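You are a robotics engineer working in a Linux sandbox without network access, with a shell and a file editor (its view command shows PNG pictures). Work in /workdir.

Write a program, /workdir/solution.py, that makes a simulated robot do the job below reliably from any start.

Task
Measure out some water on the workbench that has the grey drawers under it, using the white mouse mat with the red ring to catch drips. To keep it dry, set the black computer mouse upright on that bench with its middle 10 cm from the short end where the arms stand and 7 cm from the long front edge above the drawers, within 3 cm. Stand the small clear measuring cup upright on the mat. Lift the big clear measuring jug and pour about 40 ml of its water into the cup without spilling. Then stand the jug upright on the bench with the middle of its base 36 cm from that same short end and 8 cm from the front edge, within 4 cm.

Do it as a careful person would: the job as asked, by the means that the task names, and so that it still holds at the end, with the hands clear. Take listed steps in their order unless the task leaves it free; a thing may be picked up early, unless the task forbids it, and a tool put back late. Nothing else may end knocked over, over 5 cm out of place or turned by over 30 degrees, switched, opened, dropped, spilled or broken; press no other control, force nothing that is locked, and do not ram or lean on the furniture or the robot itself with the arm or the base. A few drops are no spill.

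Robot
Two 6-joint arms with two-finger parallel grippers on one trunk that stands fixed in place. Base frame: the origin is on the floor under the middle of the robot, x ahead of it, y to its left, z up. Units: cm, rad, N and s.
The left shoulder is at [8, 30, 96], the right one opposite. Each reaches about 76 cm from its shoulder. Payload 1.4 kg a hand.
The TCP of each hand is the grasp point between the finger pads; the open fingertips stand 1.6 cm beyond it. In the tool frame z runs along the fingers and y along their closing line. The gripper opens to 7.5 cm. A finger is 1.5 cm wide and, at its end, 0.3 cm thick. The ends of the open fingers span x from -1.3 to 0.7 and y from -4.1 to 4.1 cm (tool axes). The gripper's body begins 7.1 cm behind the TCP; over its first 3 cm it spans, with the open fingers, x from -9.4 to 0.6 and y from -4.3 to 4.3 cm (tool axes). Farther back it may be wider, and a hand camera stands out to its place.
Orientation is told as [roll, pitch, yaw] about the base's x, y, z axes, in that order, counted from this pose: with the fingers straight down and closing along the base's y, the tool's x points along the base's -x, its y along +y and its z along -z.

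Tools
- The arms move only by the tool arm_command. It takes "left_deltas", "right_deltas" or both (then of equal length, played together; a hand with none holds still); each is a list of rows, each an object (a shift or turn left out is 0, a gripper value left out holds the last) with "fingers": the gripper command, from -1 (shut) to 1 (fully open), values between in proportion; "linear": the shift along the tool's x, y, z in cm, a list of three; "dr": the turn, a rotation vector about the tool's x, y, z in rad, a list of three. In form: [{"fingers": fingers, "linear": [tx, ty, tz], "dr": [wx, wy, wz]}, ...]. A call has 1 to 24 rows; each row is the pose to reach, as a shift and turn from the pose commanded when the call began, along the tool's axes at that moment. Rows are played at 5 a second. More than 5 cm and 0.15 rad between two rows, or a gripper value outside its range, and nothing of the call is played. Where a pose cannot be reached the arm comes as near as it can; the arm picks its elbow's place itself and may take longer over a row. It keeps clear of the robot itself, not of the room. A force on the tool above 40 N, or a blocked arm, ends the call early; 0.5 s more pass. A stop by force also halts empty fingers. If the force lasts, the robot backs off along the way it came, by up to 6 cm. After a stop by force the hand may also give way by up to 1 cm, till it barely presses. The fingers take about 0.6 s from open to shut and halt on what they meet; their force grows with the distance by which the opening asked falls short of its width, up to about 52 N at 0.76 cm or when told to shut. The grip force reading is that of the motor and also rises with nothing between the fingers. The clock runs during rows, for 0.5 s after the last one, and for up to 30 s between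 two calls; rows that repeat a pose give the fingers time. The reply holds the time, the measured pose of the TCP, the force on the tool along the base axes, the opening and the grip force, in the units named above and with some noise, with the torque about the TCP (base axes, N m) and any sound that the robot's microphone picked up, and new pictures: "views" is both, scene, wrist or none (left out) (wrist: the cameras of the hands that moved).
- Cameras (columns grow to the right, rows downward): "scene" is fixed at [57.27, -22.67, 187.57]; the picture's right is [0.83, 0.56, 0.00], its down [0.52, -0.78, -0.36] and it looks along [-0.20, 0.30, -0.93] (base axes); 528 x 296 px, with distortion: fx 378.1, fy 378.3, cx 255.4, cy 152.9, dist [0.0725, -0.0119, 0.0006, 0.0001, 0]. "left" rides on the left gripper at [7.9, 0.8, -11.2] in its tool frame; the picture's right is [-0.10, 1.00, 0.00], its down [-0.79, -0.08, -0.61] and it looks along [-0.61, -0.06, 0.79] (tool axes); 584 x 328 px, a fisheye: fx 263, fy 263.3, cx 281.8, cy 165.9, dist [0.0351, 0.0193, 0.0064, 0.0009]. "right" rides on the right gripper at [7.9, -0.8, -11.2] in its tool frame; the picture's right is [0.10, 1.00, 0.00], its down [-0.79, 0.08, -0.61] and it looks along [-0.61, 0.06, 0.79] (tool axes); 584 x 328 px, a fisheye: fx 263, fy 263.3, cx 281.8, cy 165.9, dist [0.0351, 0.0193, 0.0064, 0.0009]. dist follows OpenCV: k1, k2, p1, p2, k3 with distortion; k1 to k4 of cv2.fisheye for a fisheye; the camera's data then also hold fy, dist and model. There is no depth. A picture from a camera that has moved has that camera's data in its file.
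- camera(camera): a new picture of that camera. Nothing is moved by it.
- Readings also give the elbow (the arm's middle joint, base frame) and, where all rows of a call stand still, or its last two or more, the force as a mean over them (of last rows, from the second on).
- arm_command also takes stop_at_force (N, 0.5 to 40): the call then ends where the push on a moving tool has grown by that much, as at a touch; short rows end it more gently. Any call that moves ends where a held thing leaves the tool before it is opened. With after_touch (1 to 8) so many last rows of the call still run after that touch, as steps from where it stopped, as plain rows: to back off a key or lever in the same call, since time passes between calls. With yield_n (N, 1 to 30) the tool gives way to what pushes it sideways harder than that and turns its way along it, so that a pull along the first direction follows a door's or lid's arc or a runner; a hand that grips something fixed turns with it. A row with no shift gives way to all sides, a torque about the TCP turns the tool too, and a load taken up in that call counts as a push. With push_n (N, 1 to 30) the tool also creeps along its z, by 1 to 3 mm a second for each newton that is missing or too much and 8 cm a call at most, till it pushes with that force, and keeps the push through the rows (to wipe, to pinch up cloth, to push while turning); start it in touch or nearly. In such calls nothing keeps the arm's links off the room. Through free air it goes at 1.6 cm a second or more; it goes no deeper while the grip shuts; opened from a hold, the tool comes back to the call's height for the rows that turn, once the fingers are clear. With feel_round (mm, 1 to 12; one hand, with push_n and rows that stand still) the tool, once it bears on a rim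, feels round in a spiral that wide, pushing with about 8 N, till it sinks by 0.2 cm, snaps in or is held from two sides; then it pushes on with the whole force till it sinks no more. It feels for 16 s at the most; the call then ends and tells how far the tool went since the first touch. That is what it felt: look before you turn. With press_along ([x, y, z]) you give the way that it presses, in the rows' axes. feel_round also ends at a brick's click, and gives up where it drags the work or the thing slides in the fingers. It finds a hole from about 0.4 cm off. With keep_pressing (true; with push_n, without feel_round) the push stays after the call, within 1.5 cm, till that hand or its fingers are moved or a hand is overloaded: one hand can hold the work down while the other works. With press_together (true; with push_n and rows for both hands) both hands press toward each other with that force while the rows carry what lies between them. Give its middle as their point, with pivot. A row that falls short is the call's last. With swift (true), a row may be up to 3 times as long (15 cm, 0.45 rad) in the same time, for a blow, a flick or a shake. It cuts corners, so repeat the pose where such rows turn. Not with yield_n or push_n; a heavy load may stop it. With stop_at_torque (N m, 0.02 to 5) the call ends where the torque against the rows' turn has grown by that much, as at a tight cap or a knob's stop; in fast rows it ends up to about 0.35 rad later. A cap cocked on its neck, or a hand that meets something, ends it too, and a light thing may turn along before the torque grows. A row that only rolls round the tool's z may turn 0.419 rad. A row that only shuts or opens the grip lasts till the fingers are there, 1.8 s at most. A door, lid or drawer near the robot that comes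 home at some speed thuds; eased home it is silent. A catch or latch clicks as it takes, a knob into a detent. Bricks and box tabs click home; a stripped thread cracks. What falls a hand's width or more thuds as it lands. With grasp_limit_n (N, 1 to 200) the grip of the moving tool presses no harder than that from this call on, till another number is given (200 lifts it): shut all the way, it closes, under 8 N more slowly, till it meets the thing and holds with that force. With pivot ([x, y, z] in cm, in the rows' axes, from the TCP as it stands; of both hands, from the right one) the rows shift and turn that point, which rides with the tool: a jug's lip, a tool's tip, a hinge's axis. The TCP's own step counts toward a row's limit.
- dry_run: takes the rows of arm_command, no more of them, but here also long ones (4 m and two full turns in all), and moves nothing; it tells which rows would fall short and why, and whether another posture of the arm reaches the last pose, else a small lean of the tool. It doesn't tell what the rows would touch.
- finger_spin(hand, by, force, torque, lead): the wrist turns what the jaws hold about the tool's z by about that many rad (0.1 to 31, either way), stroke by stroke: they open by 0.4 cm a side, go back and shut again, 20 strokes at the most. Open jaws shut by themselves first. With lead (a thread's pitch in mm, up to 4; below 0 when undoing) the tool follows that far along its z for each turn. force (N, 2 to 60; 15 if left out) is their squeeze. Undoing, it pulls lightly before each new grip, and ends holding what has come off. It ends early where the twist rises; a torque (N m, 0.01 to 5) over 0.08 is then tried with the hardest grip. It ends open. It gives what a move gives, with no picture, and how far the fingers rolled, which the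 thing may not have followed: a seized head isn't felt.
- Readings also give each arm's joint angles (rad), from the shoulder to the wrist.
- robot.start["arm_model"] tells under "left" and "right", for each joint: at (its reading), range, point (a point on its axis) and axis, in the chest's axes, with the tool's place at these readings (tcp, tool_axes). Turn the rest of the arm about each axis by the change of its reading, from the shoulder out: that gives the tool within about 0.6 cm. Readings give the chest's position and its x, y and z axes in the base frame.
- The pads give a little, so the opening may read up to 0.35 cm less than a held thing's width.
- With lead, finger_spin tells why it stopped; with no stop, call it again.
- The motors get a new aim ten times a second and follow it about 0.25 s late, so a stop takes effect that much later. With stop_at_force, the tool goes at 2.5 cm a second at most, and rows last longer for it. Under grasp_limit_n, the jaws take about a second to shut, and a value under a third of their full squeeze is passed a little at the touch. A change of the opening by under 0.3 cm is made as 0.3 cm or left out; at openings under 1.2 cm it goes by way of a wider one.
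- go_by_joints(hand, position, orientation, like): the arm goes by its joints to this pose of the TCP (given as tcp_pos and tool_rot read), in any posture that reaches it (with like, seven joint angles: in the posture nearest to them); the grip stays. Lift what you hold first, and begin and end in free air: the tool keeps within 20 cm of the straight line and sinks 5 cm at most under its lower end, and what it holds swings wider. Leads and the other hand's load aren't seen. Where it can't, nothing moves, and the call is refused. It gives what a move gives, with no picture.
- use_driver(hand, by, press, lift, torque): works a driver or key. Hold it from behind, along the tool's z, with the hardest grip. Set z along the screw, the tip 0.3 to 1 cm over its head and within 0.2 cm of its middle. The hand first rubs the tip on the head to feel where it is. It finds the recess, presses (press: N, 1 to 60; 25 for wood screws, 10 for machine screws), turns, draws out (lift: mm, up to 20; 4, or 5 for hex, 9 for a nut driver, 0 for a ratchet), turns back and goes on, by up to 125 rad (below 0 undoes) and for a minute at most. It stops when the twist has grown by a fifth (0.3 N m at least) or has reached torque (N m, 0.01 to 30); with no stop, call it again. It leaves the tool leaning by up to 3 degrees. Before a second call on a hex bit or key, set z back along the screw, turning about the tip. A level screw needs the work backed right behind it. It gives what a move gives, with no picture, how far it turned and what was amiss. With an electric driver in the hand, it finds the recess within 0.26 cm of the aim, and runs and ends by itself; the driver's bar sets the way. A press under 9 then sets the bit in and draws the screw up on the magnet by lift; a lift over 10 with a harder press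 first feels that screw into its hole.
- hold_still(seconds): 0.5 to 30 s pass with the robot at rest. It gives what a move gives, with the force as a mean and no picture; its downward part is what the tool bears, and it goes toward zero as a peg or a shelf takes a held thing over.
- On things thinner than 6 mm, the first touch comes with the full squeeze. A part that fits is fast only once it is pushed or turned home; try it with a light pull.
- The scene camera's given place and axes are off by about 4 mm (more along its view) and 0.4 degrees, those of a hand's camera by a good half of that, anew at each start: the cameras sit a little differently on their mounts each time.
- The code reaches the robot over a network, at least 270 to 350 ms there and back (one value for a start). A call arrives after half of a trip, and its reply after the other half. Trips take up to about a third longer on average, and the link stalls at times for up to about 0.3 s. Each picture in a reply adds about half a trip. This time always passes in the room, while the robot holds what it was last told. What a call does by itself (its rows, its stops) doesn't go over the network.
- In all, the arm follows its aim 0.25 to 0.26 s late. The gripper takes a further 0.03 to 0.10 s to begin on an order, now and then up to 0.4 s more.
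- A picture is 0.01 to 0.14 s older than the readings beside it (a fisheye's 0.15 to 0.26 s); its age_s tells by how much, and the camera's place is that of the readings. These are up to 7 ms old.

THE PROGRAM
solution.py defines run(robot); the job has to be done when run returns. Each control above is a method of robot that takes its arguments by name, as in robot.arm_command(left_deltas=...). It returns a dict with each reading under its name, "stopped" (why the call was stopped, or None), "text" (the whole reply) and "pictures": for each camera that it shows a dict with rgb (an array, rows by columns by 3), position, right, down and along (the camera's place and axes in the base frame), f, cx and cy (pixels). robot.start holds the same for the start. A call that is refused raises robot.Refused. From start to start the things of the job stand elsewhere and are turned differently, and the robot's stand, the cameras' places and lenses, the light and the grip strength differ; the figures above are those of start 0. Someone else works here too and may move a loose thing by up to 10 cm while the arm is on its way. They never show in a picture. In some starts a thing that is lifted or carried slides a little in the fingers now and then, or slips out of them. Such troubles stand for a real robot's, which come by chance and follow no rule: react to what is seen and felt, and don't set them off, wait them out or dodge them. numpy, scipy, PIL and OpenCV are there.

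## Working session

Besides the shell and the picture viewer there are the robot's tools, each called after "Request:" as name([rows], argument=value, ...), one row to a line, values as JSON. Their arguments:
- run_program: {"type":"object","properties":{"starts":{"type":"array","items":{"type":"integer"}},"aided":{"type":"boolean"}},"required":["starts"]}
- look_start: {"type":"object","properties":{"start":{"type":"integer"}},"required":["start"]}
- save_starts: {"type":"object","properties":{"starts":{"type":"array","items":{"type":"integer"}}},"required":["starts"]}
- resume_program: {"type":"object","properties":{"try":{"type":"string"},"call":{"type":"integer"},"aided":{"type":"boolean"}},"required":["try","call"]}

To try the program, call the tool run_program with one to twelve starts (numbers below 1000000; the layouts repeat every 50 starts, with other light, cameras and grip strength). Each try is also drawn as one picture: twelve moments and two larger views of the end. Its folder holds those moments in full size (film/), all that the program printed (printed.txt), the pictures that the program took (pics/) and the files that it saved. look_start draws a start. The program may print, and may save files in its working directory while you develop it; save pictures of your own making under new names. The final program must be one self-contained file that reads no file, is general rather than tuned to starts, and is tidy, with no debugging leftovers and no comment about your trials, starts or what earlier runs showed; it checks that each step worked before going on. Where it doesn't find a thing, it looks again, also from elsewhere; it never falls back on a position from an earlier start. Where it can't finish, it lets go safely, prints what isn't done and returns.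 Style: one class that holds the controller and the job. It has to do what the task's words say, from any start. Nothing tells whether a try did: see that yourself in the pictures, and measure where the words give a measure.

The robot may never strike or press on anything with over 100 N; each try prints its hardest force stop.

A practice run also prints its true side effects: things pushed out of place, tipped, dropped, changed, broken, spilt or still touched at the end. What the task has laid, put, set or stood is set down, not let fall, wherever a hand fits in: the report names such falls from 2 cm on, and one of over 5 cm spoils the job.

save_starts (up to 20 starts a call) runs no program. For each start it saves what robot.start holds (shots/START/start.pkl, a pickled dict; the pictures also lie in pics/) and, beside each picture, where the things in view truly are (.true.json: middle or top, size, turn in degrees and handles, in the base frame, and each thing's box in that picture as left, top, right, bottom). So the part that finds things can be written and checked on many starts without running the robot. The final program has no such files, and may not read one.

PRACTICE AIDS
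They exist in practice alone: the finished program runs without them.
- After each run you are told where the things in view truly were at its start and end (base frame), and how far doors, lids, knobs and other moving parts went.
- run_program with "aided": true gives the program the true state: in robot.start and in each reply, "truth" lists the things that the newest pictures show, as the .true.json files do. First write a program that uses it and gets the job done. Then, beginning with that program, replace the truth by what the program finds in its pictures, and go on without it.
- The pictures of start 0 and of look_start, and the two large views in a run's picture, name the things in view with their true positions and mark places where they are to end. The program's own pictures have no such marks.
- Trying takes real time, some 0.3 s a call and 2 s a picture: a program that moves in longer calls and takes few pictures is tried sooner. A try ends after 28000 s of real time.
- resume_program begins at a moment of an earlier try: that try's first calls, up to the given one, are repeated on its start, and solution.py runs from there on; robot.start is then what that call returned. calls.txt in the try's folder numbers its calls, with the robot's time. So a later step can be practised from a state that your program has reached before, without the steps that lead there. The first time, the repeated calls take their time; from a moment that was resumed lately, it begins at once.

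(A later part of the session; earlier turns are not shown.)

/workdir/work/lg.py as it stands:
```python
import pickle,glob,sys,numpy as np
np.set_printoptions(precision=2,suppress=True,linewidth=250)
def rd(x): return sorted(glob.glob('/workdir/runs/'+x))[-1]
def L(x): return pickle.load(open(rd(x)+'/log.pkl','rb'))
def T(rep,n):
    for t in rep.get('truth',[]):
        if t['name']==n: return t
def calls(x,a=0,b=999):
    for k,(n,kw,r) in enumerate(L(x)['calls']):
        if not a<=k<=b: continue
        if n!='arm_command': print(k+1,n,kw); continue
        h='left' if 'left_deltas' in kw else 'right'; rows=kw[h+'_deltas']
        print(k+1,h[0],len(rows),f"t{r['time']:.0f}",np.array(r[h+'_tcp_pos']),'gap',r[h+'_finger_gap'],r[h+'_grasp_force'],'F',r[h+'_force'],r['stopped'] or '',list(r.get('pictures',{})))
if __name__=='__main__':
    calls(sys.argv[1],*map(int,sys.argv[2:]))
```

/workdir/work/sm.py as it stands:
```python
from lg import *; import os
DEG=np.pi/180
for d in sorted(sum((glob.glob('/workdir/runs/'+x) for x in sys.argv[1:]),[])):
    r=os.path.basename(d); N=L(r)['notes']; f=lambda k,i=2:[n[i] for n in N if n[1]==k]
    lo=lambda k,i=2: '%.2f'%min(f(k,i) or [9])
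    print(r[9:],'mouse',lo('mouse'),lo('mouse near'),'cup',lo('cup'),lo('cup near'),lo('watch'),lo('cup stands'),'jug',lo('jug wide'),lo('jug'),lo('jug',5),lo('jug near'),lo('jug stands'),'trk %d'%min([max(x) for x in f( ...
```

Request:
run_program(starts=[506,507,508,509,510,511,513,515,517,520,522,527], aided=true)

```text
start 506: the program ran to its end; ended at 259 s after 174 calls; force stops 0; side effects: none; picture: runs/029_start506/film.png
truly, at the start (base frame, cm): computer mouse middle [49.6, 4.9, 94.2], turned -117.0 degrees; workbench right end top [36.1, 4.9, 92.0], turned -135.0 degrees; measuring cup middle [43.0, -15.3, 94.5], turned 68.0 degrees; mouse pad middle [54.2, 1.8, 92.1], turned -115.0 degrees; measuring jug middle [60.2, 30.4, 99.2], turned 43.0 degrees; workbench middle [113.1, 50.6, 46.0], turned -135.0 degrees; workshop sign middle [63.8, -15.3, 104.4], turned -132.0 degrees
truly, at the end (base frame, cm): computer mouse middle [32.8, 2.0, 93.9], turned -118.0 degrees; workbench right end top [36.1, 4.9, 92.0], turned -135.0 degrees; measuring cup middle [53.9, 1.8, 94.8], turned 68.0 degrees; mouse pad middle [54.3, 1.8, 92.1], turned -115.0 degrees; measuring jug middle [54.1, 22.1, 99.2], turned 45.0 degrees; workbench middle [113.1, 50.6, 46.0], turned -135.0 degrees; degreaser can middle [60.1, -26.5, 101.4], turned -75.0 degrees; workshop sign middle [63.8, -15.3, 104.4], turned -132.0 degrees
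truly, parts that move: top chest drawer slides from 0 (shut) to 380 (open) mm: 0 at the start, 0 to 0 on the way, 0 at the end; second chest drawer slides from 0 (shut) to 380 (open) mm: 0 at the start, 0 to 0 on the way, 0 at the end; rear brake lever turns from 0 (shut) to 13 (open) degrees: -0 at the start, -0 to -0 on the way, -0 at the end; gear shifter turns from 0 (shut) to 60 (open) degrees: 0 at the start, 0 to 0 on the way, 0 at the end; third chest drawer slides from 0 (shut) to 380 (open) mm: 0 at the start, 0 to 0 on the way, 0 at the end
Done: about 38 ml are in the cup.

start 507: the program ran to its end; ended at 255 s after 170 calls; force stops 0; side effects: none; picture: runs/029_start507/film.png
truly, at the start (base frame, cm): computer mouse middle [49.6, 4.9, 94.2], turned -117.0 degrees; workbench right end top [36.1, 4.9, 92.0], turned -135.0 degrees; measuring cup middle [42.1, -16.7, 94.5], turned 77.0 degrees; mouse pad middle [54.2, 1.8, 92.1], turned -115.0 degrees; measuring jug middle [56.2, 25.1, 99.2], turned -135.0 degrees; workbench middle [113.1, 50.6, 46.0], turned -135.0 degrees; workshop sign middle [63.8, -15.3, 104.4], turned -132.0 degrees
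truly, at the end (base frame, cm): computer mouse middle [33.4, 1.8, 93.9], turned -117.0 degrees; workbench right end top [36.1, 4.9, 92.0], turned -135.0 degrees; measuring cup middle [54.3, 1.7, 94.8], turned 84.0 degrees; mouse pad middle [54.3, 1.8, 92.1], turned -115.0 degrees; measuring jug middle [52.7, 19.8, 99.2], turned -135.0 degrees; workbench middle [113.1, 50.6, 46.0], turned -135.0 degrees; workshop sign middle [63.8, -15.3, 104.4], turned -132.0 degrees
truly, parts that move: top chest drawer slides from 0 (shut) to 380 (open) mm: 0 at the start, 0 to 0 on the way, 0 at the end; second chest drawer slides from 0 (shut) to 380 (open) mm: 0 at the start, 0 to 0 on the way, 0 at the end; rear brake lever turns from 0 (shut) to 13 (open) degrees: -0 at the start, -0 to -0 on the way, -0 at the end; gear shifter turns from 0 (shut) to 60 (open) degrees: 0 at the start, 0 to 0 on the way, 0 at the end
Done: about 45 ml are in the cup.

start 508: the program ran to its end; ended at 273 s after 188 calls; force stops 0; side effects: none; picture: runs/029_start508/film.png
truly, at the start (base frame, cm): computer mouse middle [49.6, 4.9, 94.2], turned -117.0 degrees; workbench right end top [36.1, 4.9, 92.0], turned -135.0 degrees; measuring cup middle [42.0, -13.9, 94.5], turned 126.0 degrees; mouse pad middle [54.2, 1.8, 92.1], turned -115.0 degrees; measuring jug middle [56.2, 25.1, 99.2], turned -135.0 degrees; workbench middle [113.1, 50.6, 46.0], turned -135.0 degrees; workshop sign middle [63.8, -15.3, 104.4], turned -132.0 degrees
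truly, at the end (base frame, cm): computer mouse middle [33.5, 2.0, 93.9], turned -118.0 degrees; workbench right end top [36.1, 4.9, 92.0], turned -135.0 degrees; measuring cup middle [54.4, 1.6, 94.8], turned 126.0 degrees; mouse pad middle [54.3, 1.8, 92.1], turned -115.0 degrees; measuring jug middle [53.4, 19.9, 99.2], turned -134.0 degrees; workbench middle [113.1, 50.6, 46.0], turned -135.0 degrees; workshop sign middle [63.8, -15.3, 104.4], turned -132.0 degrees
truly, parts that move: top chest drawer slides from 0 (shut) to 380 (open) mm: 0 at the start, 0 to 0 on the way, 0 at the end; second chest drawer slides from 0 (shut) to 380 (open) mm: 0 at the start, 0 to 0 on the way, 0 at the end; rear brake lever turns from 0 (shut) to 13 (open) degrees: -0 at the start, -0 to -0 on the way, -0 at the end; gear shifter turns from 0 (shut) to 60 (open) degrees: 0 at the start, 0 to 0 on the way, 0 at the end
Done: about 41 ml are in the cup.

start 509: the program ran to its end; ended at 472 s after 303 calls; force stops 0; side effects: none; picture: runs/029_start509/film.png
truly, at the start (base frame, cm): computer mouse middle [49.6, 4.9, 94.2], turned -117.0 degrees; workbench right end top [36.1, 4.9, 92.0], turned -135.0 degrees; measuring cup middle [38.7, -10.5, 94.5], turned 107.0 degrees; mouse pad middle [54.2, 1.8, 92.1], turned -115.0 degrees; measuring jug middle [56.2, 25.1, 99.2], turned -135.0 degrees; workbench middle [113.1, 50.6, 46.0], turned -135.0 degrees; workshop sign middle [63.8, -15.3, 104.4], turned -132.0 degrees; vice handle middle [-4.0, -50.6, 96.1], turned to 3960.0 degrees (shut 0.0, open 6300.0)
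truly, at the end (base frame, cm): computer mouse middle [32.8, 2.1, 93.9], turned -117.0 degrees; workbench right end top [36.1, 4.9, 92.0], turned -135.0 degrees; measuring cup middle [54.1, 1.1, 94.8], turned 106.0 degrees; mouse pad middle [54.3, 1.8, 92.1], turned -115.0 degrees; measuring jug middle [52.6, 21.1, 99.2], turned -132.0 degrees; workbench middle [113.1, 50.6, 46.0], turned -135.0 degrees; workshop sign middle [63.8, -15.3, 104.4], turned -132.0 degrees; vice handle middle [-4.0, -50.6, 96.1], turned to 3960.0 degrees (shut 0.0, open 6300.0)
truly, parts that move: vice handle turns from 0 (shut) to 6300 (open) degrees: 3960 at the start, 3960 to 3960 on the way, 3960 at the end; top chest drawer slides from 0 (shut) to 380 (open) mm: 0 at the start, 0 to 0 on the way, 0 at the end; second chest drawer slides from 0 (shut) to 380 (open) mm: 0 at the start, 0 to 0 on the way, 0 at the end; rear brake lever turns from 0 (shut) to 13 (open) degrees: -0 at the start, -0 to -0 on the way, -0 at the end; gear shifter turns from 0 (shut) to 60 (open) degrees: 0 at the start, 0 to 0 on the way, 0 at the end
Done: about 42 ml are in the cup.

start 510: the program ran to its end; ended at 306 s after 195 calls; force stops 0; side effects: none; picture: runs/029_start510/film.png
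truly, at the start (base frame, cm): computer mouse middle [49.6, 4.9, 94.2], turned -117.0 degrees; workbench right end top [36.1, 4.9, 92.0], turned -135.0 degrees; measuring cup middle [40.3, -14.1, 94.5], turned -28.0 degrees; mouse pad middle [54.2, 1.8, 92.1], turned -115.0 degrees; measuring jug middle [56.2, 25.1, 99.2], turned -135.0 degrees; workbench middle [113.1, 50.6, 46.0], turned -135.0 degrees; workshop sign middle [63.8, -15.3, 104.4], turned -132.0 degrees
truly, at the end (base frame, cm): computer mouse middle [33.5, 1.9, 93.9], turned -114.0 degrees; workbench right end top [36.1, 4.9, 92.0], turned -135.0 degrees; measuring cup middle [54.4, 1.8, 94.8], turned -11.0 degrees; mouse pad middle [54.3, 1.8, 92.1], turned -115.0 degrees; measuring jug middle [52.8, 19.9, 99.2], turned -132.0 degrees; workbench middle [113.1, 50.6, 46.0], turned -135.0 degrees; workshop sign middle [63.8, -15.3, 104.4], turned -132.0 degrees; gear shifter middle [37.9, 70.4, 116.2], turned to 0.0 degrees (shut 0.0, open 60.0); rear brake lever middle [39.5, 71.0, 112.8], turned to -0.0 degrees (shut 0.0, open 13.0)
truly, parts that move: gear shifter turns from 0 (shut) to 60 (open) degrees: 0 at the start, 0 to 0 on the way, 0 at the end; rear brake lever turns from 0 (shut) to 13 (open) degrees: -0 at the start, -0 to -0 on the way, -0 at the end; top chest drawer slides from 0 (shut) to 380 (open) mm: 0 at the start, 0 to 0 on the way, 0 at the end; second chest drawer slides from 0 (shut) to 380 (open) mm: 0 at the start, 0 to 0 on the way, 0 at the end
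Done: about 40 ml are in the cup.

start 511: the program ran to its end; ended at 262 s after 172 calls; force stops 0; side effects: none; picture: runs/029_start511/film.png
truly, at the start (base frame, cm): computer mouse middle [49.6, 4.9, 94.2], turned -117.0 degrees; workbench right end top [36.1, 4.9, 92.0], turned -135.0 degrees; measuring cup middle [40.7, -14.2, 94.5], turned 8.0 degrees; mouse pad middle [54.2, 1.8, 92.1], turned -115.0 degrees; measuring jug middle [57.2, 26.6, 99.2], turned -132.0 degrees; workbench middle [113.1, 50.6, 46.0], turned -135.0 degrees; workshop sign middle [63.8, -15.3, 104.4], turned -132.0 degrees; vice handle middle [-4.0, -50.6, 96.1], turned to 3960.0 degrees (shut 0.0, open 6300.0)
truly, at the end (base frame, cm): computer mouse middle [33.4, 2.0, 93.9], turned -112.0 degrees; workbench right end top [36.1, 4.9, 92.0], turned -135.0 degrees; measuring cup middle [54.4, 1.9, 94.8], turned 8.0 degrees; mouse pad middle [54.3, 1.8, 92.1], turned -115.0 degrees; measuring jug middle [52.5, 20.2, 99.2], turned -136.0 degrees; workbench middle [113.1, 50.6, 46.0], turned -135.0 degrees; workshop sign middle [63.8, -15.3, 104.4], turned -132.0 degrees; vice handle middle [-4.0, -50.6, 96.1], turned to 3960.0 degrees (shut 0.0, open 6300.0)
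truly, parts that move: vice handle turns from 0 (shut) to 6300 (open) degrees: 3960 at the start, 3960 to 3960 on the way, 3960 at the end; top chest drawer slides from 0 (shut) to 380 (open) mm: 0 at the start, 0 to 0 on the way, 0 at the end; second chest drawer slides from 0 (shut) to 380 (open) mm: 0 at the start, 0 to 0 on the way, 0 at the end; rear brake lever turns from 0 (shut) to 13 (open) degrees: -0 at the start, -0 to -0 on the way, -0 at the end; gear shifter turns from 0 (shut) to 60 (open) degrees: 0 at the start, 0 to 0 on the way, 0 at the end
Done: about 40 ml are in the cup.

start 513: the program ran to its end; ended at 268 s after 181 calls; force stops 0; side effects: none; picture: runs/029_start513/film.png
truly, at the start (base frame, cm): computer mouse middle [49.6, 4.9, 94.2], turned -117.0 degrees; workbench right end top [36.1, 4.9, 92.0], turned -135.0 degrees; measuring cup middle [38.7, -13.2, 94.5], turned 15.0 degrees; mouse pad middle [54.2, 1.8, 92.1], turned -115.0 degrees; measuring jug middle [61.2, 28.8, 99.2], turned -134.0 degrees; workbench middle [113.1, 50.6, 46.0], turned -135.0 degrees; degreaser can middle [60.1, -26.5, 101.4], turned -75.0 degrees; workshop sign middle [63.8, -15.3, 104.4], turned -132.0 degrees; top chest drawer middle [75.7, 22.4, 73.7], slid to 0.0 (shut 0.0, open 38.0); vice handle middle [-4.0, -50.6, 96.1], turned to 3960.0 degrees (shut 0.0, open 6300.0); second chest drawer middle [75.7, 22.4, 67.6], slid to 0.0 (shut 0.0, open 38.0)
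truly, at the end (base frame, cm): computer mouse middle [33.3, 1.9, 93.9], turned -117.0 degrees; workbench right end top [36.1, 4.9, 92.0], turned -135.0 degrees; measuring cup middle [54.4, 1.3, 94.8], turned 15.0 degrees; mouse pad middle [54.3, 1.8, 92.1], turned -115.0 degrees; measuring jug middle [53.0, 20.3, 99.2], turned -135.0 degrees; workbench middle [113.1, 50.6, 46.0], turned -135.0 degrees; degreaser can middle [60.1, -26.5, 101.4], turned -75.0 degrees; workshop sign middle [63.8, -15.3, 104.4], turned -132.0 degrees; vice handle middle [-4.0, -50.6, 96.1], turned to 3960.0 degrees (shut 0.0, open 6300.0); gear shifter middle [37.9, 70.4, 116.2], turned to 0.0 degrees (shut 0.0, open 60.0); rear brake lever middle [39.5, 71.0, 112.8], turned to -0.0 degrees (shut 0.0, open 13.0)
truly, parts that move: top chest drawer slides from 0 (shut) to 380 (open) mm: 0 at the start, 0 to 0 on the way, 0 at the end; vice handle turns from 0 (shut) to 6300 (open) degrees: 3960 at the start, 3960 to 3960 on the way, 3960 at the end; second chest drawer slides from 0 (shut) to 380 (open) mm: 0 at the start, 0 to 0 on the way, 0 at the end; gear shifter turns from 0 (shut) to 60 (open) degrees: 0 at the start, 0 to 0 on the way, 0 at the end; rear brake lever turns from 0 (shut) to 13 (open) degrees: -0 at the start, -0 to -0 on the way, -0 at the end
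Done: about 43 ml are in the cup.

start 515: the program ran to its end; ended at 260 s after 181 calls; force stops 0; side effects: none; picture: runs/029_start515/film.png
truly, at the start (base frame, cm): computer mouse middle [49.6, 4.9, 94.2], turned -117.0 degrees; workbench right end top [36.1, 4.9, 92.0], turned -135.0 degrees; measuring cup middle [42.5, -16.6, 94.5], turned 28.0 degrees; mouse pad middle [54.2, 1.8, 92.1], turned -115.0 degrees; measuring jug middle [56.2, 25.1, 99.2], turned -135.0 degrees; workbench middle [113.1, 50.6, 46.0], turned -135.0 degrees; workshop sign middle [63.8, -15.3, 104.4], turned -132.0 degrees; vice handle middle [-4.0, -50.6, 96.1], turned to 3960.0 degrees (shut 0.0, open 6300.0)
truly, at the end (base frame, cm): computer mouse middle [33.2, 2.0, 93.9], turned -117.0 degrees; workbench right end top [36.1, 4.9, 92.0], turned -135.0 degrees; measuring cup middle [54.0, 1.2, 94.8], turned 28.0 degrees; mouse pad middle [54.3, 1.8, 92.1], turned -115.0 degrees; measuring jug middle [52.8, 20.3, 99.2], turned -134.0 degrees; workbench middle [113.1, 50.6, 46.0], turned -135.0 degrees; workshop sign middle [63.8, -15.3, 104.4], turned -132.0 degrees; vice handle middle [-4.0, -50.6, 96.1], turned to 3960.0 degrees (shut 0.0, open 6300.0)
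truly, parts that move: vice handle turns from 0 (shut) to 6300 (open) degrees: 3960 at the start, 3960 to 3960 on the way, 3960 at the end; top chest drawer slides from 0 (shut) to 380 (open) mm: 0 at the start, 0 to 0 on the way, 0 at the end; second chest drawer slides from 0 (shut) to 380 (open) mm: 0 at the start, 0 to 0 on the way, 0 at the end; rear brake lever turns from 0 (shut) to 13 (open) degrees: -0 at the start, -0 to -0 on the way, -0 at the end; gear shifter turns from 0 (shut) to 60 (open) degrees: 0 at the start, 0 to 0 on the way, 0 at the end
Done: about 37 ml are in the cup.

start 517: the program ran to its end; ended at 293 s after 192 calls; force stops 0; side effects: none; picture: runs/029_start517/film.png
truly, at the start (base frame, cm): computer mouse middle [49.6, 4.9, 94.2], turned -117.0 degrees; workbench right end top [36.1, 4.9, 92.0], turned -135.0 degrees; measuring cup middle [37.8, -10.7, 94.5], turned -15.0 degrees; mouse pad middle [54.2, 1.8, 92.1], turned -115.0 degrees; measuring jug middle [55.2, 25.5, 99.2], turned 44.0 degrees; workbench middle [113.1, 50.6, 46.0], turned -135.0 degrees; workshop sign middle [63.8, -15.3, 104.4], turned -132.0 degrees
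truly, at the end (base frame, cm): computer mouse middle [33.2, 1.7, 93.9], turned -116.0 degrees; workbench right end top [36.1, 4.9, 92.0], turned -135.0 degrees; measuring cup middle [53.9, 1.5, 94.8], turned -8.0 degrees; mouse pad middle [54.3, 1.8, 92.1], turned -115.0 degrees; measuring jug middle [54.3, 21.9, 99.2], turned 46.0 degrees; workbench middle [113.1, 50.6, 46.0], turned -135.0 degrees; degreaser can middle [60.1, -26.5, 101.4], turned -75.0 degrees; workshop sign middle [63.8, -15.3, 104.4], turned -132.0 degrees
truly, parts that move: top chest drawer slides from 0 (shut) to 380 (open) mm: 0 at the start, 0 to 0 on the way, 0 at the end; second chest drawer slides from 0 (shut) to 380 (open) mm: 0 at the start, 0 to 0 on the way, 0 at the end; rear brake lever turns from 0 (shut) to 13 (open) degrees: -0 at the start, -0 to -0 on the way, -0 at the end; gear shifter turns from 0 (shut) to 60 (open) degrees: 0 at the start, 0 to 0 on the way, 0 at the end; third chest drawer slides from 0 (shut) to 380 (open) mm: 0 at the start, 0 to 0 on the way, 0 at the end
Done: about 39 ml are in the cup.

start 520: the program ran to its end; ended at 283 s after 187 calls; force stops 0; side effects: none; picture: runs/029_start520/film.png
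truly, at the start (base frame, cm): computer mouse middle [49.6, 4.9, 94.2], turned -117.0 degrees; workbench right end top [36.1, 4.9, 92.0], turned -135.0 degrees; measuring cup middle [37.3, -10.0, 94.5], turned -145.0 degrees; mouse pad middle [54.2, 1.8, 92.1], turned -115.0 degrees; measuring jug middle [56.2, 25.1, 99.2], turned -135.0 degrees; workbench middle [113.1, 50.6, 46.0], turned -135.0 degrees; degreaser can middle [60.1, -26.5, 101.4], turned -75.0 degrees; workshop sign middle [63.8, -15.3, 104.4], turned -132.0 degrees; vice handle middle [-4.0, -50.6, 96.1], turned to 3960.0 degrees (shut 0.0, open 6300.0)
truly, at the end (base frame, cm): computer mouse middle [33.8, 1.6, 93.9], turned -116.0 degrees; workbench right end top [36.1, 4.9, 92.0], turned -135.0 degrees; measuring cup middle [54.0, 1.3, 94.8], turned -145.0 degrees; mouse pad middle [54.3, 1.8, 92.1], turned -115.0 degrees; measuring jug middle [52.8, 20.2, 99.2], turned -136.0 degrees; workbench middle [113.1, 50.6, 46.0], turned -135.0 degrees; degreaser can middle [60.1, -26.5, 101.4], turned -75.0 degrees; workshop sign middle [63.8, -15.3, 104.4], turned -132.0 degrees; vice handle middle [-4.0, -50.6, 96.1], turned to 3960.0 degrees (shut 0.0, open 6300.0); rear brake lever middle [39.5, 71.0, 112.8], turned to -0.0 degrees (shut 0.0, open 13.0)
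truly, parts that move: vice handle turns from 0 (shut) to 6300 (open) degrees: 3960 at the start, 3960 to 3960 on the way, 3960 at the end; rear brake lever turns from 0 (shut) to 13 (open) degrees: -0 at the start, -0 to -0 on the way, -0 at the end; top chest drawer slides from 0 (shut) to 380 (open) mm: 0 at the start, 0 to 0 on the way, 0 at the end; second chest drawer slides from 0 (shut) to 380 (open) mm: 0 at the start, 0 to 0 on the way, 0 at the end; gear shifter turns from 0 (shut) to 60 (open) degrees: 0 at the start, 0 to 0 on the way, 0 at the end
Done: about 38 ml are in the cup.

start 522: the program ran to its end; ended at 359 s after 228 calls; force stops 0; side effects: none; picture: runs/029_start522/film.png
truly, at the start (base frame, cm): computer mouse middle [49.6, -2.2, 94.2], turned -117.0 degrees; workbench right end top [36.1, -2.1, 92.0], turned -135.0 degrees; measuring cup middle [38.0, -18.5, 94.5], turned -81.0 degrees; mouse pad middle [54.2, -5.3, 92.1], turned -115.0 degrees; measuring jug middle [64.0, 26.0, 99.2], turned 37.0 degrees; workbench middle [113.1, 43.5, 46.0], turned -135.0 degrees; degreaser can middle [60.1, -33.5, 101.4], turned -75.0 degrees; workshop sign middle [63.8, -22.3, 104.4], turned -132.0 degrees; rear brake lever middle [39.5, 64.0, 112.8], turned to -0.0 degrees (shut 0.0, open 13.0); top chest drawer middle [75.7, 15.3, 73.7], slid to 0.0 (shut 0.0, open 38.0); gear shifter middle [37.9, 63.3, 116.2], turned to 0.0 degrees (shut 0.0, open 60.0); second chest drawer middle [75.7, 15.4, 67.6], slid to 0.0 (shut 0.0, open 38.0)
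truly, at the end (base frame, cm): computer mouse middle [33.1, -5.2, 93.9], turned -122.0 degrees; workbench right end top [36.1, -2.1, 92.0], turned -135.0 degrees; measuring cup middle [53.9, -5.6, 94.8], turned -82.0 degrees; mouse pad middle [54.3, -5.3, 92.1], turned -115.0 degrees; measuring jug middle [54.2, 15.1, 99.2], turned 45.0 degrees; workbench middle [113.1, 43.5, 46.0], turned -135.0 degrees; degreaser can middle [60.1, -33.5, 101.4], turned -75.0 degrees; workshop sign middle [63.8, -22.3, 104.4], turned -132.0 degrees; gear shifter middle [37.9, 63.3, 116.2], turned to 0.0 degrees (shut 0.0, open 60.0); rear brake lever middle [39.5, 64.0, 112.8], turned to -0.0 degrees (shut 0.0, open 13.0); frame polish can middle [71.9, -20.2, 101.4], turned -75.0 degrees
truly, parts that move: rear brake lever turns from 0 (shut) to 13 (open) degrees: -0 at the start, -0 to -0 on the way, -0 at the end; top chest drawer slides from 0 (shut) to 380 (open) mm: 0 at the start, 0 to 0 on the way, 0 at the end; gear shifter turns from 0 (shut) to 60 (open) degrees: 0 at the start, 0 to 0 on the way, 0 at the end; second chest drawer slides from 0 (shut) to 380 (open) mm: 0 at the start, 0 to 0 on the way, 0 at the end; third chest drawer slides from 0 (shut) to 380 (open) mm: 0 at the start, 0 to 0 on the way, 0 at the end; laptop lid turns from 0 (shut) to 130 (open) degrees: 111.2 at the start, 111.2 to 111.2 on the way, 111.2 at the end
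Done: about 44 ml are in the cup.

start 527: the program ran to its end; ended at 296 s after 196 calls; force stops 0; side effects: none; picture: runs/029_start527/film.png
truly, at the start (base frame, cm): computer mouse middle [49.6, 4.9, 94.2], turned -117.0 degrees; workbench right end top [36.1, 4.9, 92.0], turned -135.0 degrees; measuring cup middle [46.2, -17.5, 94.5], turned 172.0 degrees; mouse pad middle [54.2, 1.8, 92.1], turned -115.0 degrees; measuring jug middle [56.2, 26.2, 99.2], turned 36.0 degrees; workbench middle [113.1, 50.6, 46.0], turned -135.0 degrees; workshop sign middle [63.8, -15.3, 104.4], turned -132.0 degrees
truly, at the end (base frame, cm): computer mouse middle [33.2, 2.0, 93.9], turned -116.0 degrees; workbench right end top [36.1, 4.9, 92.0], turned -135.0 degrees; measuring cup middle [53.9, 1.4, 94.8], turned 170.0 degrees; mouse pad middle [54.3, 1.8, 92.1], turned -115.0 degrees; measuring jug middle [54.2, 22.0, 99.2], turned 45.0 degrees; workbench middle [113.1, 50.6, 46.0], turned -135.0 degrees; workshop sign middle [63.8, -15.3, 104.4], turned -132.0 degrees
truly, parts that move: top chest drawer slides from 0 (shut) to 380 (open) mm: 0 at the start, 0 to 0 on the way, 0 at the end; second chest drawer slides from 0 (shut) to 380 (open) mm: 0 at the start, 0 to 0 on the way, 0 at the end; rear brake lever turns from 0 (shut) to 13 (open) degrees: -0 at the start, -0 to -0 on the way, -0 at the end; gear shifter turns from 0 (shut) to 60 (open) degrees: 0 at the start, 0 to 0 on the way, 0 at the end; third chest drawer slides from 0 (shut) to 380 (open) mm: 0 at the start, 0 to 0 on the way, 0 at the end
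Done: about 42 ml are in the cup.
```

```bash
cd /workdir/work; cp final028.py ../solution.py; cmp ../solution.py ../runs/028_start403/solution.py && echo same; python sm.py '029_*'
```

```text
same
506 mouse 0.37 0.51 cup 0.48 0.50 0.47 0.45 jug 0.65 0.99 0.37 0.86 0.88 trk 59 agree 78 miss 0.0 [35. 38.] []
507 mouse 0.36 0.59 cup 0.48 0.49 0.46 0.44 jug 0.41 0.94 0.37 0.35 0.65 trk 42 agree 68 miss 0.0 [45.] []
508 mouse 0.32 0.48 cup 0.43 0.39 0.49 0.47 jug 0.53 0.99 0.51 0.50 0.91 trk 28 agree 94 miss 0.0 [41.] ['the left arm was stopp']
509 mouse 0.42 0.48 cup 0.44 0.50 0.52 0.44 jug 0.68 0.91 0.39 0.75 0.89 trk 33 agree 93 miss 0.0 [42.] ['the left arm was stopp', 'the jug has slid in th', 'the left arm was stopp']
510 mouse 0.37 0.45 cup 0.31 -0.07 0.44 0.38 jug 0.54 0.83 0.40 0.95 0.95 trk 53 agree 41 miss 0.0 [40.] ['the left arm was stopp', 'the cup is not where i']
511 mouse 0.35 0.48 cup 0.51 0.46 0.50 0.45 jug 0.57 0.99 0.44 0.65 0.85 trk 56 agree 110 miss 0.0 [40.] []
513 mouse 0.34 0.50 cup 0.40 0.41 0.43 0.43 jug 0.75 0.97 0.60 0.83 0.76 trk 45 agree 108 miss 0.0 [43.] []
515 mouse 0.33 0.44 cup 0.49 0.46 0.47 0.46 jug 0.62 0.96 0.38 0.63 0.75 trk 43 agree 99 miss 0.0 [28. 37.] []
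517 mouse 0.32 0.49 cup 0.47 -0.22 0.52 0.48 jug 0.59 0.98 0.44 0.80 0.88 trk 55 agree 98 miss 0.5 [39.] ['the cup is not where i']
520 mouse 0.38 0.48 cup 0.44 0.45 0.49 0.42 jug 0.70 0.83 0.44 0.64 0.81 trk 44 agree 107 miss 0.0 [38.] []
522 mouse 0.34 0.42 cup 0.38 0.45 0.51 0.49 jug 0.60 0.89 0.22 0.71 0.70 trk 57 agree 92 miss 1.2 [44.] ['the left arm was stopp', 'the left arm was stopp']
527 mouse 0.41 0.46 cup 0.45 -0.18 0.50 0.47 jug 0.73 0.99 0.25 0.83 0.82 trk 68 agree 97 miss 0.0 [42.] ['the cup is not where i']
```

```bash
cd /workdir/work; for r in 029_start509 029_start522; do echo == $r; grep -vE " (gauge|look|errors|cup stands|empty|mat) " ../runs/$r/notes.txt | cut -c1-130 | sed -n '8,70p'; done
```

```text
== 029_start509
30 t56 mouse near 0.50 [-0.1  0.   0. ]
36 t68 taken 5.50 [ 0.11 -0.26  2.43]
44 t78 put 5.50 [-0.   -0.19  2.46] 2.43
50 t88 mouse 0.66 [33.3   2.15 92.  ] -27.00
57 t100 cup 0.44 [ 39.12 -10.53  92.  ] None   
57 t100 cup way 30.45 30.45 35.00 0.00
59 t103 cup near 0.50 [0.4 0.1 0. ]
64 t113 taken 5.82 [-0.02 -0.11  3.15]
71 t125 put 5.81 [0.04 0.   3.48] 3.15
76 t135 watch 0.52 [54.65  1.05 92.3 ] [-0.2 -0.6  0. ] 0.66 [ 1.15 -0.65  0.  ] 
84 t144 jug wide 0.75 [57.54 25.82 92.  ]  
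91 t157 jug 0.95 [57.94 25.92 92.  ] 4.60 0.43 -137.00   
91 t157 grip plan 74 3 6.63
93 t164 jug near 0.93 [0. 0. 0.]
96 t167 jug near 0.84 [0.15 0.   0.  ]
100 t174 jug taken 0.97 [51.18 19.21 98.84] 
107 t184 track 0.00 [101.  59.  93. 101.  97.  74.  31.] [-0.09  0.08 -0.27] [-0.57  1.21  0.59]     
107 t184 brim 56.25 10.50
112 t196 track 34.25 [33. 18. 29. 28. 25. 19. 19.] [-0.15 -0.3  -0.79] [-9.76 -0.9  -1.13]     
112 t196 trouble the jug has slid in the fingers RuntimeError
116 t206 track 0.00 [82. 27. 84. 75. 95. 47. 30.] [-0.49  0.11 -0.18] [-0.24  1.34  0.62]     
124 t221 jug put [47.63 14.49 98.75]  [-0.12  0.6   1.   -0.93 -0.11  0.54]
135 t239 jug wide 0.68 [53.94 21.62 92.  ]  
142 t252 jug 0.93 [53.94 21.52 92.  ] 4.80 0.39 -131.00   
142 t252 grip plan 74 3 6.63
144 t259 jug near 0.87 [ 0.3  -0.15  0.  ]
147 t262 jug near 0.81 [ 0.45 -0.15  0.  ]
155 t274 jug taken 0.93 [48.04 14.11 99.  ] 
157 t280 trouble the left arm was stopped: stopped in row 8 (left hand): the arm was blocked; the commanded pose is now the measur
161 t283 track 0.00 [78. 60. 79. 83. 86. 45. 24.] [-0.2   0.65 -0.53] [-0.93  1.5   1.78]     
170 t298 jug put [48.18 13.89 99.04]  [-0.22  1.25  0.62  3.   -0.86  0.53]
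181 t315 jug wide 0.76 [53.94 21.02 92.  ]  
187 t326 jug 0.91 [54.14 21.22 92.  ] 4.70 0.47 -132.00   
187 t326 grip plan 74 3 6.63
189 t333 jug near 0.84 [ 0.15 -0.    0.  ]
192 t336 jug near 0.75 [ 0.15 -0.    0.  ]
195 t342 jug taken 0.97 [47.99 14.14 98.73] 
200 t348 track 0.00 [85. 46. 46. 81. 82. 55. 50.] [-0.27 -0.13 -0.31] [0.33 1.42 0.16]     
200 t348 brim 55.75 10.50
206 t362 track 33.75 [34. 29. 27. 33. 34. 30. 25.] [-0.22 -0.51 -0.67] [-1.77  2.12  1.36]     
209 t365 track 44.75 [38. 28. 24. 35. 34. 35. 18.] [ 0.1   0.01 -1.01] [ 0.61  0.9  -0.08]     
213 t370 track 50.75 [34. 17. 32. 27. 38. 33. 23.] [ 0.12 -0.13 -0.72] [0.31 1.71 0.63]     
271 t420 calm 41.85
275 t431 track 0.00 [77. 18. 40. 76. 77. 46. 24.] [-0.47  1.21 -0.92] [3.62 1.53 2.11]     
286 t448 jug put [48.63 13.84 99.28]  [ 0.01  0.88  0.85 -0.26 -0.01  0.4 ]
296 t462 jug stands 0.89 [0.5 0.8 0. ]
299 t464 mouse 0.66 [33.3   2.15 92.  ] -27.00
== 029_start522
22 t41 mouse 0.34 [49.4  -2.53 92.3 ] -27.00
24 t46 mouse 0.35 [49.25 -2.48 92.3 ] -24.00
26 t50 mouse near 0.42 [-0.9  0.3  0. ]
36 t67 taken 5.59 [-0.    0.01  2.18]
41 t76 trouble the left arm was stopped: stopped in row 11 (left hand): the held thing left the tool; the commanded pose is now th
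47 t86 mouse 0.46 [38.65 -5.73 92.  ] -19.00
49 t91 mouse 0.54 [38.5  -5.53 92.  ] -18.00
51 t95 mouse near 0.63 [-0.1  0.   0. ]
56 t105 taken 5.55 [ 0.1  -0.2   2.26]
64 t116 put 5.55 [-0.01 -0.25  2.23] 2.26
70 t127 mouse 0.45 [33.4  -5.43 92.  ] -33.00
77 t139 cup 0.38 [ 38.13 -18.74  92.  ] None   
77 t139 cup way 19.30 19.30 35.00 0.00
79 t143 cup near 0.45 [0.3 0.  0. ]
87 t158 taken 5.78 [0.38 0.15 3.27]
95 t171 put 5.78 [0.2  0.25 3.58] 3.27
100 t180 watch 0.51 [54.  -6.1 92.3] [-0.5 -0.4  0. ] 0.65 [ 1.  -0.8  0. ] 
107 t190 jug wide 0.60 [62.76 24.86 92.  ]  
115 t205 jug 0.89 [62.86 24.86 92.  ] 4.70 0.22 37.00   
115 t205 grip plan 84 3 7.50
117 t211 jug near 0.73 [ 0.15 -0.15  0.  ]
121 t216 jug near 0.71 [ 0.15 -0.15  0.  ]
124 t222 jug taken 0.95 [70.7  30.55 99.41] 
132 t235 track 0.00 [ 94.  68.  90. 101.  96.  52.  67.] [-0.51  0.16  0.12] [0.2  1.42 1.13]     
132 t235 brim 55.75 -69.75
138 t250 track 33.75 [63. 47. 42. 53. 68. 70. 40.] [-0.64  0.3  -0.5 ] [ 1.29 -0.78  1.89]     
141 t254 track 44.75 [50. 28. 61. 49. 54. 48. 37.] [-0.13  0.79 -0.74] [-2.77  0.9  -0.42]     
144 t257 track 50.75 [55. 31. 57. 52. 46. 36. 38.] [-0.6   0.69 -0.98] [-2.76  1.18  0.96]     
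198 t306 calm 43.57
203 t320 track 0.00 [ 84.  90.  96. 100.  82.  54.  51.] [-0.21  0.23 -1.06] [-3.08  0.82  1.98]     
211 t334 jug put [ 60.03  20.54 100.28]  [-0.03  1.01  0.49 -0.32 -0.15 -0.35]
221 t348 jug stands 0.70 [0.05 0.05 0.  ]
224 t351 mouse 0.44 [33.4  -5.43 92.  ] -33.00
```

```bash
cd /workdir/work; grep -h trouble ../runs/029_*/notes.txt | cut -c1-170; for r in 508 510 522; do echo == $r; grep -B3 -m1 trouble ../runs/029_start$r/notes.txt | cut -c1-120; done; python lg.py 029_start509 149 160 | cut -c1-200; cat th.py
```

```text
148 t219 trouble the left arm was stopped: stopped in row 4 (left hand): the arm was blocked; the commanded pose is now the measured one RuntimeError
19 t36 trouble the left arm was stopped: stopped in row 14 (left hand): the held thing left the tool; the commanded pose is now the measured one RuntimeError
112 t196 trouble the jug has slid in the fingers RuntimeError
157 t280 trouble the left arm was stopped: stopped in row 8 (left hand): the arm was blocked; the commanded pose is now the measured one RuntimeError
18 t31 trouble the left arm was stopped: stopped in row 2 (left hand): the held thing left the tool; the commanded pose is now the measured one RuntimeError
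55 t99 trouble the cup is not where it was RuntimeError
41 t70 trouble the cup is not where it was RuntimeError
16 t30 trouble the left arm was stopped: stopped in row 3 (left hand): the held thing left the tool; the commanded pose is now the measured one RuntimeError
41 t76 trouble the left arm was stopped: stopped in row 11 (left hand): the held thing left the tool; the commanded pose is now the measured one RuntimeError
40 t68 trouble the cup is not where it was RuntimeError
== 508
141 t203 calm 41.00
146 t214 track 0.00 [88. 34. 73. 81. 87. 82. 32.] [-0.28  0.8  -0.33] [0.29 2.37 0.99]     
146 t214 cup stands 0.47 [-0.2  0.   0. ]
148 t219 trouble the left arm was stopped: stopped in row 4 (left hand): the arm was blocked; the commanded pose is now 
== 510
9 t15 look left 354 [ 0.02  0.07 -0.07] [ 0.24 -0.18  0.23] 
9 t15 mouse near 0.45 [-0.2  0.2  0. ]
16 t28 taken 5.60 [ 0.09 -0.13  2.29]
18 t31 trouble the left arm was stopped: stopped in row 2 (left hand): the held thing left the tool; the commanded pose 
== 522
9 t16 look left 370 [-0.01  0.07 -0.1 ] [0.05 0.04 0.04] 
9 t16 mouse near 0.43 [0. 0. 0.]
15 t28 taken 5.59 [-0.01 -0.16  2.34]
16 t30 trouble the left arm was stopped: stopped in row 3 (left hand): the held thing left the tool; the commanded pose 
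150 l 2 t267 [ 45.2   14.87 100.79] gap 3.3 0.1 F [0.9, 0.7, 1.5]  []
151 l 2 t268 [ 45.15  14.89 100.75] gap 3.3 0.1 F [-0.3, 0.6, 1.5]  []
152 l 2 t269 [45.66 14.27 99.96] gap 3.3 0.1 F [-2.7, 2.1, -0.9]  []
153 l 2 t271 [ 46.15  14.09 100.93] gap 3.3 0.1 F [-4.7, 0.5, -2.1]  []
154 l 2 t272 [ 46.21  14.18 100.95] gap 3.3 0.1 F [-2.5, 0.4, 1.0]  []
155 l 7 t274 [ 46.35  14.23 101.12] gap 0.93 54.2 F [-1.2, 0.2, 1.0]  []
156 l 8 t277 [ 46.47  14.22 101.44] gap 0.93 54.1 F [-1.6, -0.2, -2.7]  []
157 l 8 t280 [ 46.03  14.15 101.72] gap 0.95 53.5 F [-0.6, -0.5, -1.6] stopped in row 8 (left hand): the arm was blocked; the commanded pose is now the measured one []
158 l 5 t282 [ 46.14  14.21 107.02] gap 0.88 53.8 F [0.6, -0.9, -8.6]  []
159 l 2 t283 [ 45.59  14.4  105.73] gap 0.88 54.2 F [0.5, -1.0, -7.5]  []
160 camera {'camera': 'right'}
161 camera {'camera': 'scene'}
import sys
from lg import *; import sol,wrap
from sol import *
def inhand(run):
    g=L(run); N=g['notes']
    cup=[n for n in N if n[1]=='watch'][-1]
    off=np.array(T(g['calls'][cup[0]-1][2],'measuring cup')['centre'])-cup[3]; off[2]=0
    print(run,'off',off); M=np.array([-1.5,0,7.25])
    for n in N:
        if n[1]=='track':
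            t=T(g['calls'][n[0]-1][2],'measuring jug'); d=n[6]; p,f,R=d.gripped; f2,R2=slid(p,f,R,d.slip); c=np.array(t['centre'])-off
            print(n[0],'tilt %.0f %.0f true %d'%(np.arccos(R[2,2])/DEG,np.arccos(R2[2,2])/DEG,t['tilt']),'true-nominal',(c-f-R@M)@R,'true-fit',(c-f2-R2@M)@R,'yaw %.0f %.0f true %d'%(bearing(-R[:,0])/DEG,bearing(-R2[:,0])/DEG,t['yaw']))
if __name__=='__main__':
    for r in sys.argv[1:]: inhand(r)
```

```bash
cd /workdir/work; python - <<'E'
from lg import *
for r,ks in (('029_start509',range(153,160)),('029_start508',range(144,153))):
    G=L(r); print(r)
    for k in ks:
        n,kw,rep=G['calls'][k-1]
        if n!='arm_command': print(k,n, T(rep,'measuring jug') and {x:T(rep,'measuring jug')[x] for x in('centre','tilt')}); continue
        rows=kw['left_deltas']; J=T(rep,'measuring jug')
        print(k,len(rows),np.array(rows[-1]['linear']),np.array(rows[-1]['dr']),np.array(rep['left_tcp_pos']),np.array(rep['left_joint angles']),rep['left_force'],J and (J['centre'],J['tilt']))
        if rep['stopped']: print(rep['text'][:420])
print(G['start']['arm_model']['left']['range'])
E
python th.py 029_start509
```

```text
029_start509
153 2 [-0.75  0.16  0.17] [-0.   -0.01  0.01] [ 46.15  14.09 100.93] [ 0.23 -0.1   0.    2.41 -0.52  1.14 -0.11] [-4.7, 0.5, -2.1] ([52.7, 20.5, 99.2], 0)
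154 2 [ 0.29  0.03 -0.08] [-0.    0.   -0.01] [ 46.21  14.18 100.95] [ 0.22 -0.1   0.    2.41 -0.53  1.14 -0.1 ] [-2.5, 0.4, 1.0] ([52.7, 20.5, 99.2], 0)
155 7 [0. 0. 0.] [0. 0. 0.] [ 46.35  14.23 101.12] [ 0.23 -0.1   0.    2.41 -0.53  1.15 -0.12] [-1.2, 0.2, 1.0] ([52.6, 20.4, 99.3], 1)
156 8 [-4.98  0.8   0.09] [-0.02 -0.15  0.11] [ 46.47  14.22 101.44] [ 0.23 -0.1   0.    2.41 -0.54  1.15 -0.12] [-1.6, -0.2, -2.7] ([52.7, 20.5, 99.3], 1)
157 8 [-3.55  0.58 -0.08] [-0.01 -0.03  0.03] [ 46.03  14.15 101.72] [ 0.23 -0.12  0.    2.35 -0.39  1.14 -0.11] [-0.6, -0.5, -1.6] ([51.9, 20.5, 99.5], 3)
time: 279.7
left_tcp_pos: [46.03, 14.15, 101.72]
left_tool_rot: [-0.03, -1.326, -0.641]
left_force: [-0.6, -0.5, -1.6]
left_torque: [-0.05, 0.13, 0.05]
left_finger_gap: 0.95
left_grasp_force: 53.5
left_joint angles: [0.225, -0.122, 0.0, 2.351, -0.387, 1.138, -0.108]
left_elbow: [4.81, 30.31, 122.19]
right_tcp_pos: [54.51, -7.68, 99.9]
right_tool_rot: [0.033, -0.791, 0.455]
right_force: [0.0, -0.2, 0.2]
right_torque: 
158 5 [-9.28  0.6  -1.8 ] [ 0.02 -0.22  0.19] [ 46.14  14.21 107.02] [ 0.2  -0.19  0.    2.3  -0.39  1.07 -0.16] [0.6, -0.9, -8.6] ([52.0, 20.6, 104.9], 4)
159 2 [ 1.38 -0.4  -0.36] [ 0.02  0.06 -0.05] [ 45.59  14.4  105.73] [ 0.2  -0.19  0.    2.29 -0.31  1.06 -0.16] [0.5, -1.0, -7.5] ([51.3, 20.8, 103.4], 1)
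029_start508
144 2 [-0.75  0.39  0.05] [-0.01 -0.02 -0.01] [ 46.03  13.23 105.23] [ 0.28 -0.15  0.    2.15 -0.07  1.18 -0.27] [-2.9, 1.7, -5.7] ([51.1, 19.7, 103.1], 8)
145 camera {'centre': [51.1, 19.7, 103.1], 'tilt': 8}
146 camera {'centre': [51.1, 19.7, 103.1], 'tilt': 8}
147 5 [-0.56  0.81  0.15] [-0.01 -0.14  0.03] [ 47.37  13.42 106.17] [ 0.24 -0.13  0.    2.23 -0.32  1.12 -0.24] [-5.3, -0.3, -6.0] ([52.7, 19.8, 104.1], 1)
148 4 [ 2.7  -0.65  0.24] [ 0.  0. -0.] [ 46.74  13.35 101.7 ] [ 0.24 -0.09  0.    2.32 -0.39  1.12 -0.23] [0.0, -0.7, -1.7] ([52.1, 19.8, 99.5], 3)
time: 219.4
left_tcp_pos: [46.74, 13.35, 101.7]
left_tool_rot: [0.387, -1.306, -1.11]
left_force: [0.0, -0.7, -1.7]
left_torque: [-0.09, 0.15, 0.07]
left_finger_gap: 0.86
left_grasp_force: 54.1
left_joint angles: [0.243, -0.086, 0.0, 2.32, -0.389, 1.117, -0.225]
left_elbow: [5.8, 30.11, 122.3]
right_tcp_pos: [54.31, -7.77, 99.73]
right_tool_rot: [0.04, -0.794, 0.449]
right_force: [-0.2, -0.1, -0.4]
right_torque: [-0.
149 5 [-8.91  2.08 -1.08] [-0.06 -0.2   0.16] [ 47.56  13.41 106.66] [ 0.24 -0.14  0.    2.25 -0.39  1.12 -0.25] [0.1, 0.7, -8.9] ([53.0, 19.7, 104.6], 3)
150 2 [ 0.85 -0.46 -0.3 ] [ 0.02  0.04 -0.02] [ 47.14  13.57 106.13] [ 0.23 -0.14  0.    2.25 -0.34  1.11 -0.25] [2.7, -1.4, -5.1] ([52.5, 19.9, 104.0], 1)
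151 camera {'centre': [52.5, 19.9, 104.0], 'tilt': 1}
152 camera {'centre': [52.5, 19.9, 104.0], 'tilt': 1}
[[-2.58309, 3.01942], [-1.53589, 2.05949], [0.0, 0.0], [0.03491, 3.05433], [-1.53589, 1.53589], [0.03491, 3.10669], [-2.05949, 2.05949]]
029_start509 off [-0.55  0.05  0.  ]
107 tilt 0 1 true 2 true-nominal [ 0.05  0.23 -0.37] true-fit [0.13 0.06 0.07] yaw -134 -134 true -132
112 tilt 34 34 true 36 true-nominal [ 0.13  0.14 -0.46] true-fit [0.28 0.52 0.25] yaw -170 -171 true -166
116 tilt 10 10 true 10 true-nominal [-0.14  0.07 -0.36] true-fit [ 0.34 -0.12  0.01] yaw -134 -133 true -131
161 tilt 1 1 true 1 true-nominal [-0.21  0.95 -0.69] true-fit [-0.    0.05  0.05] yaw -135 -133 true -131
200 tilt 1 2 true 2 true-nominal [-0.07 -0.08 -0.35] true-fit [0.19 0.04 0.15] yaw -134 -134 true -135
206 tilt 32 35 true 34 true-nominal [-0.02  0.06 -1.01] true-fit [ 0.19  0.37 -0.05] yaw -170 -168 true -169
209 tilt 43 44 true 45 true-nominal [ 0.08  0.1  -1.02] true-fit [-0.03  0.11  0.1 ] yaw -171 -171 true -170
213 tilt 50 52 true 52 true-nominal [ 0.15  0.06 -0.97] true-fit [ 0.02  0.11 -0.02] yaw -169 -168 true -168
275 tilt 2 3 true 3 true-nominal [-0.24  1.54 -0.98] true-fit [0.23 0.06 0.13] yaw -136 -133 true -131
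```

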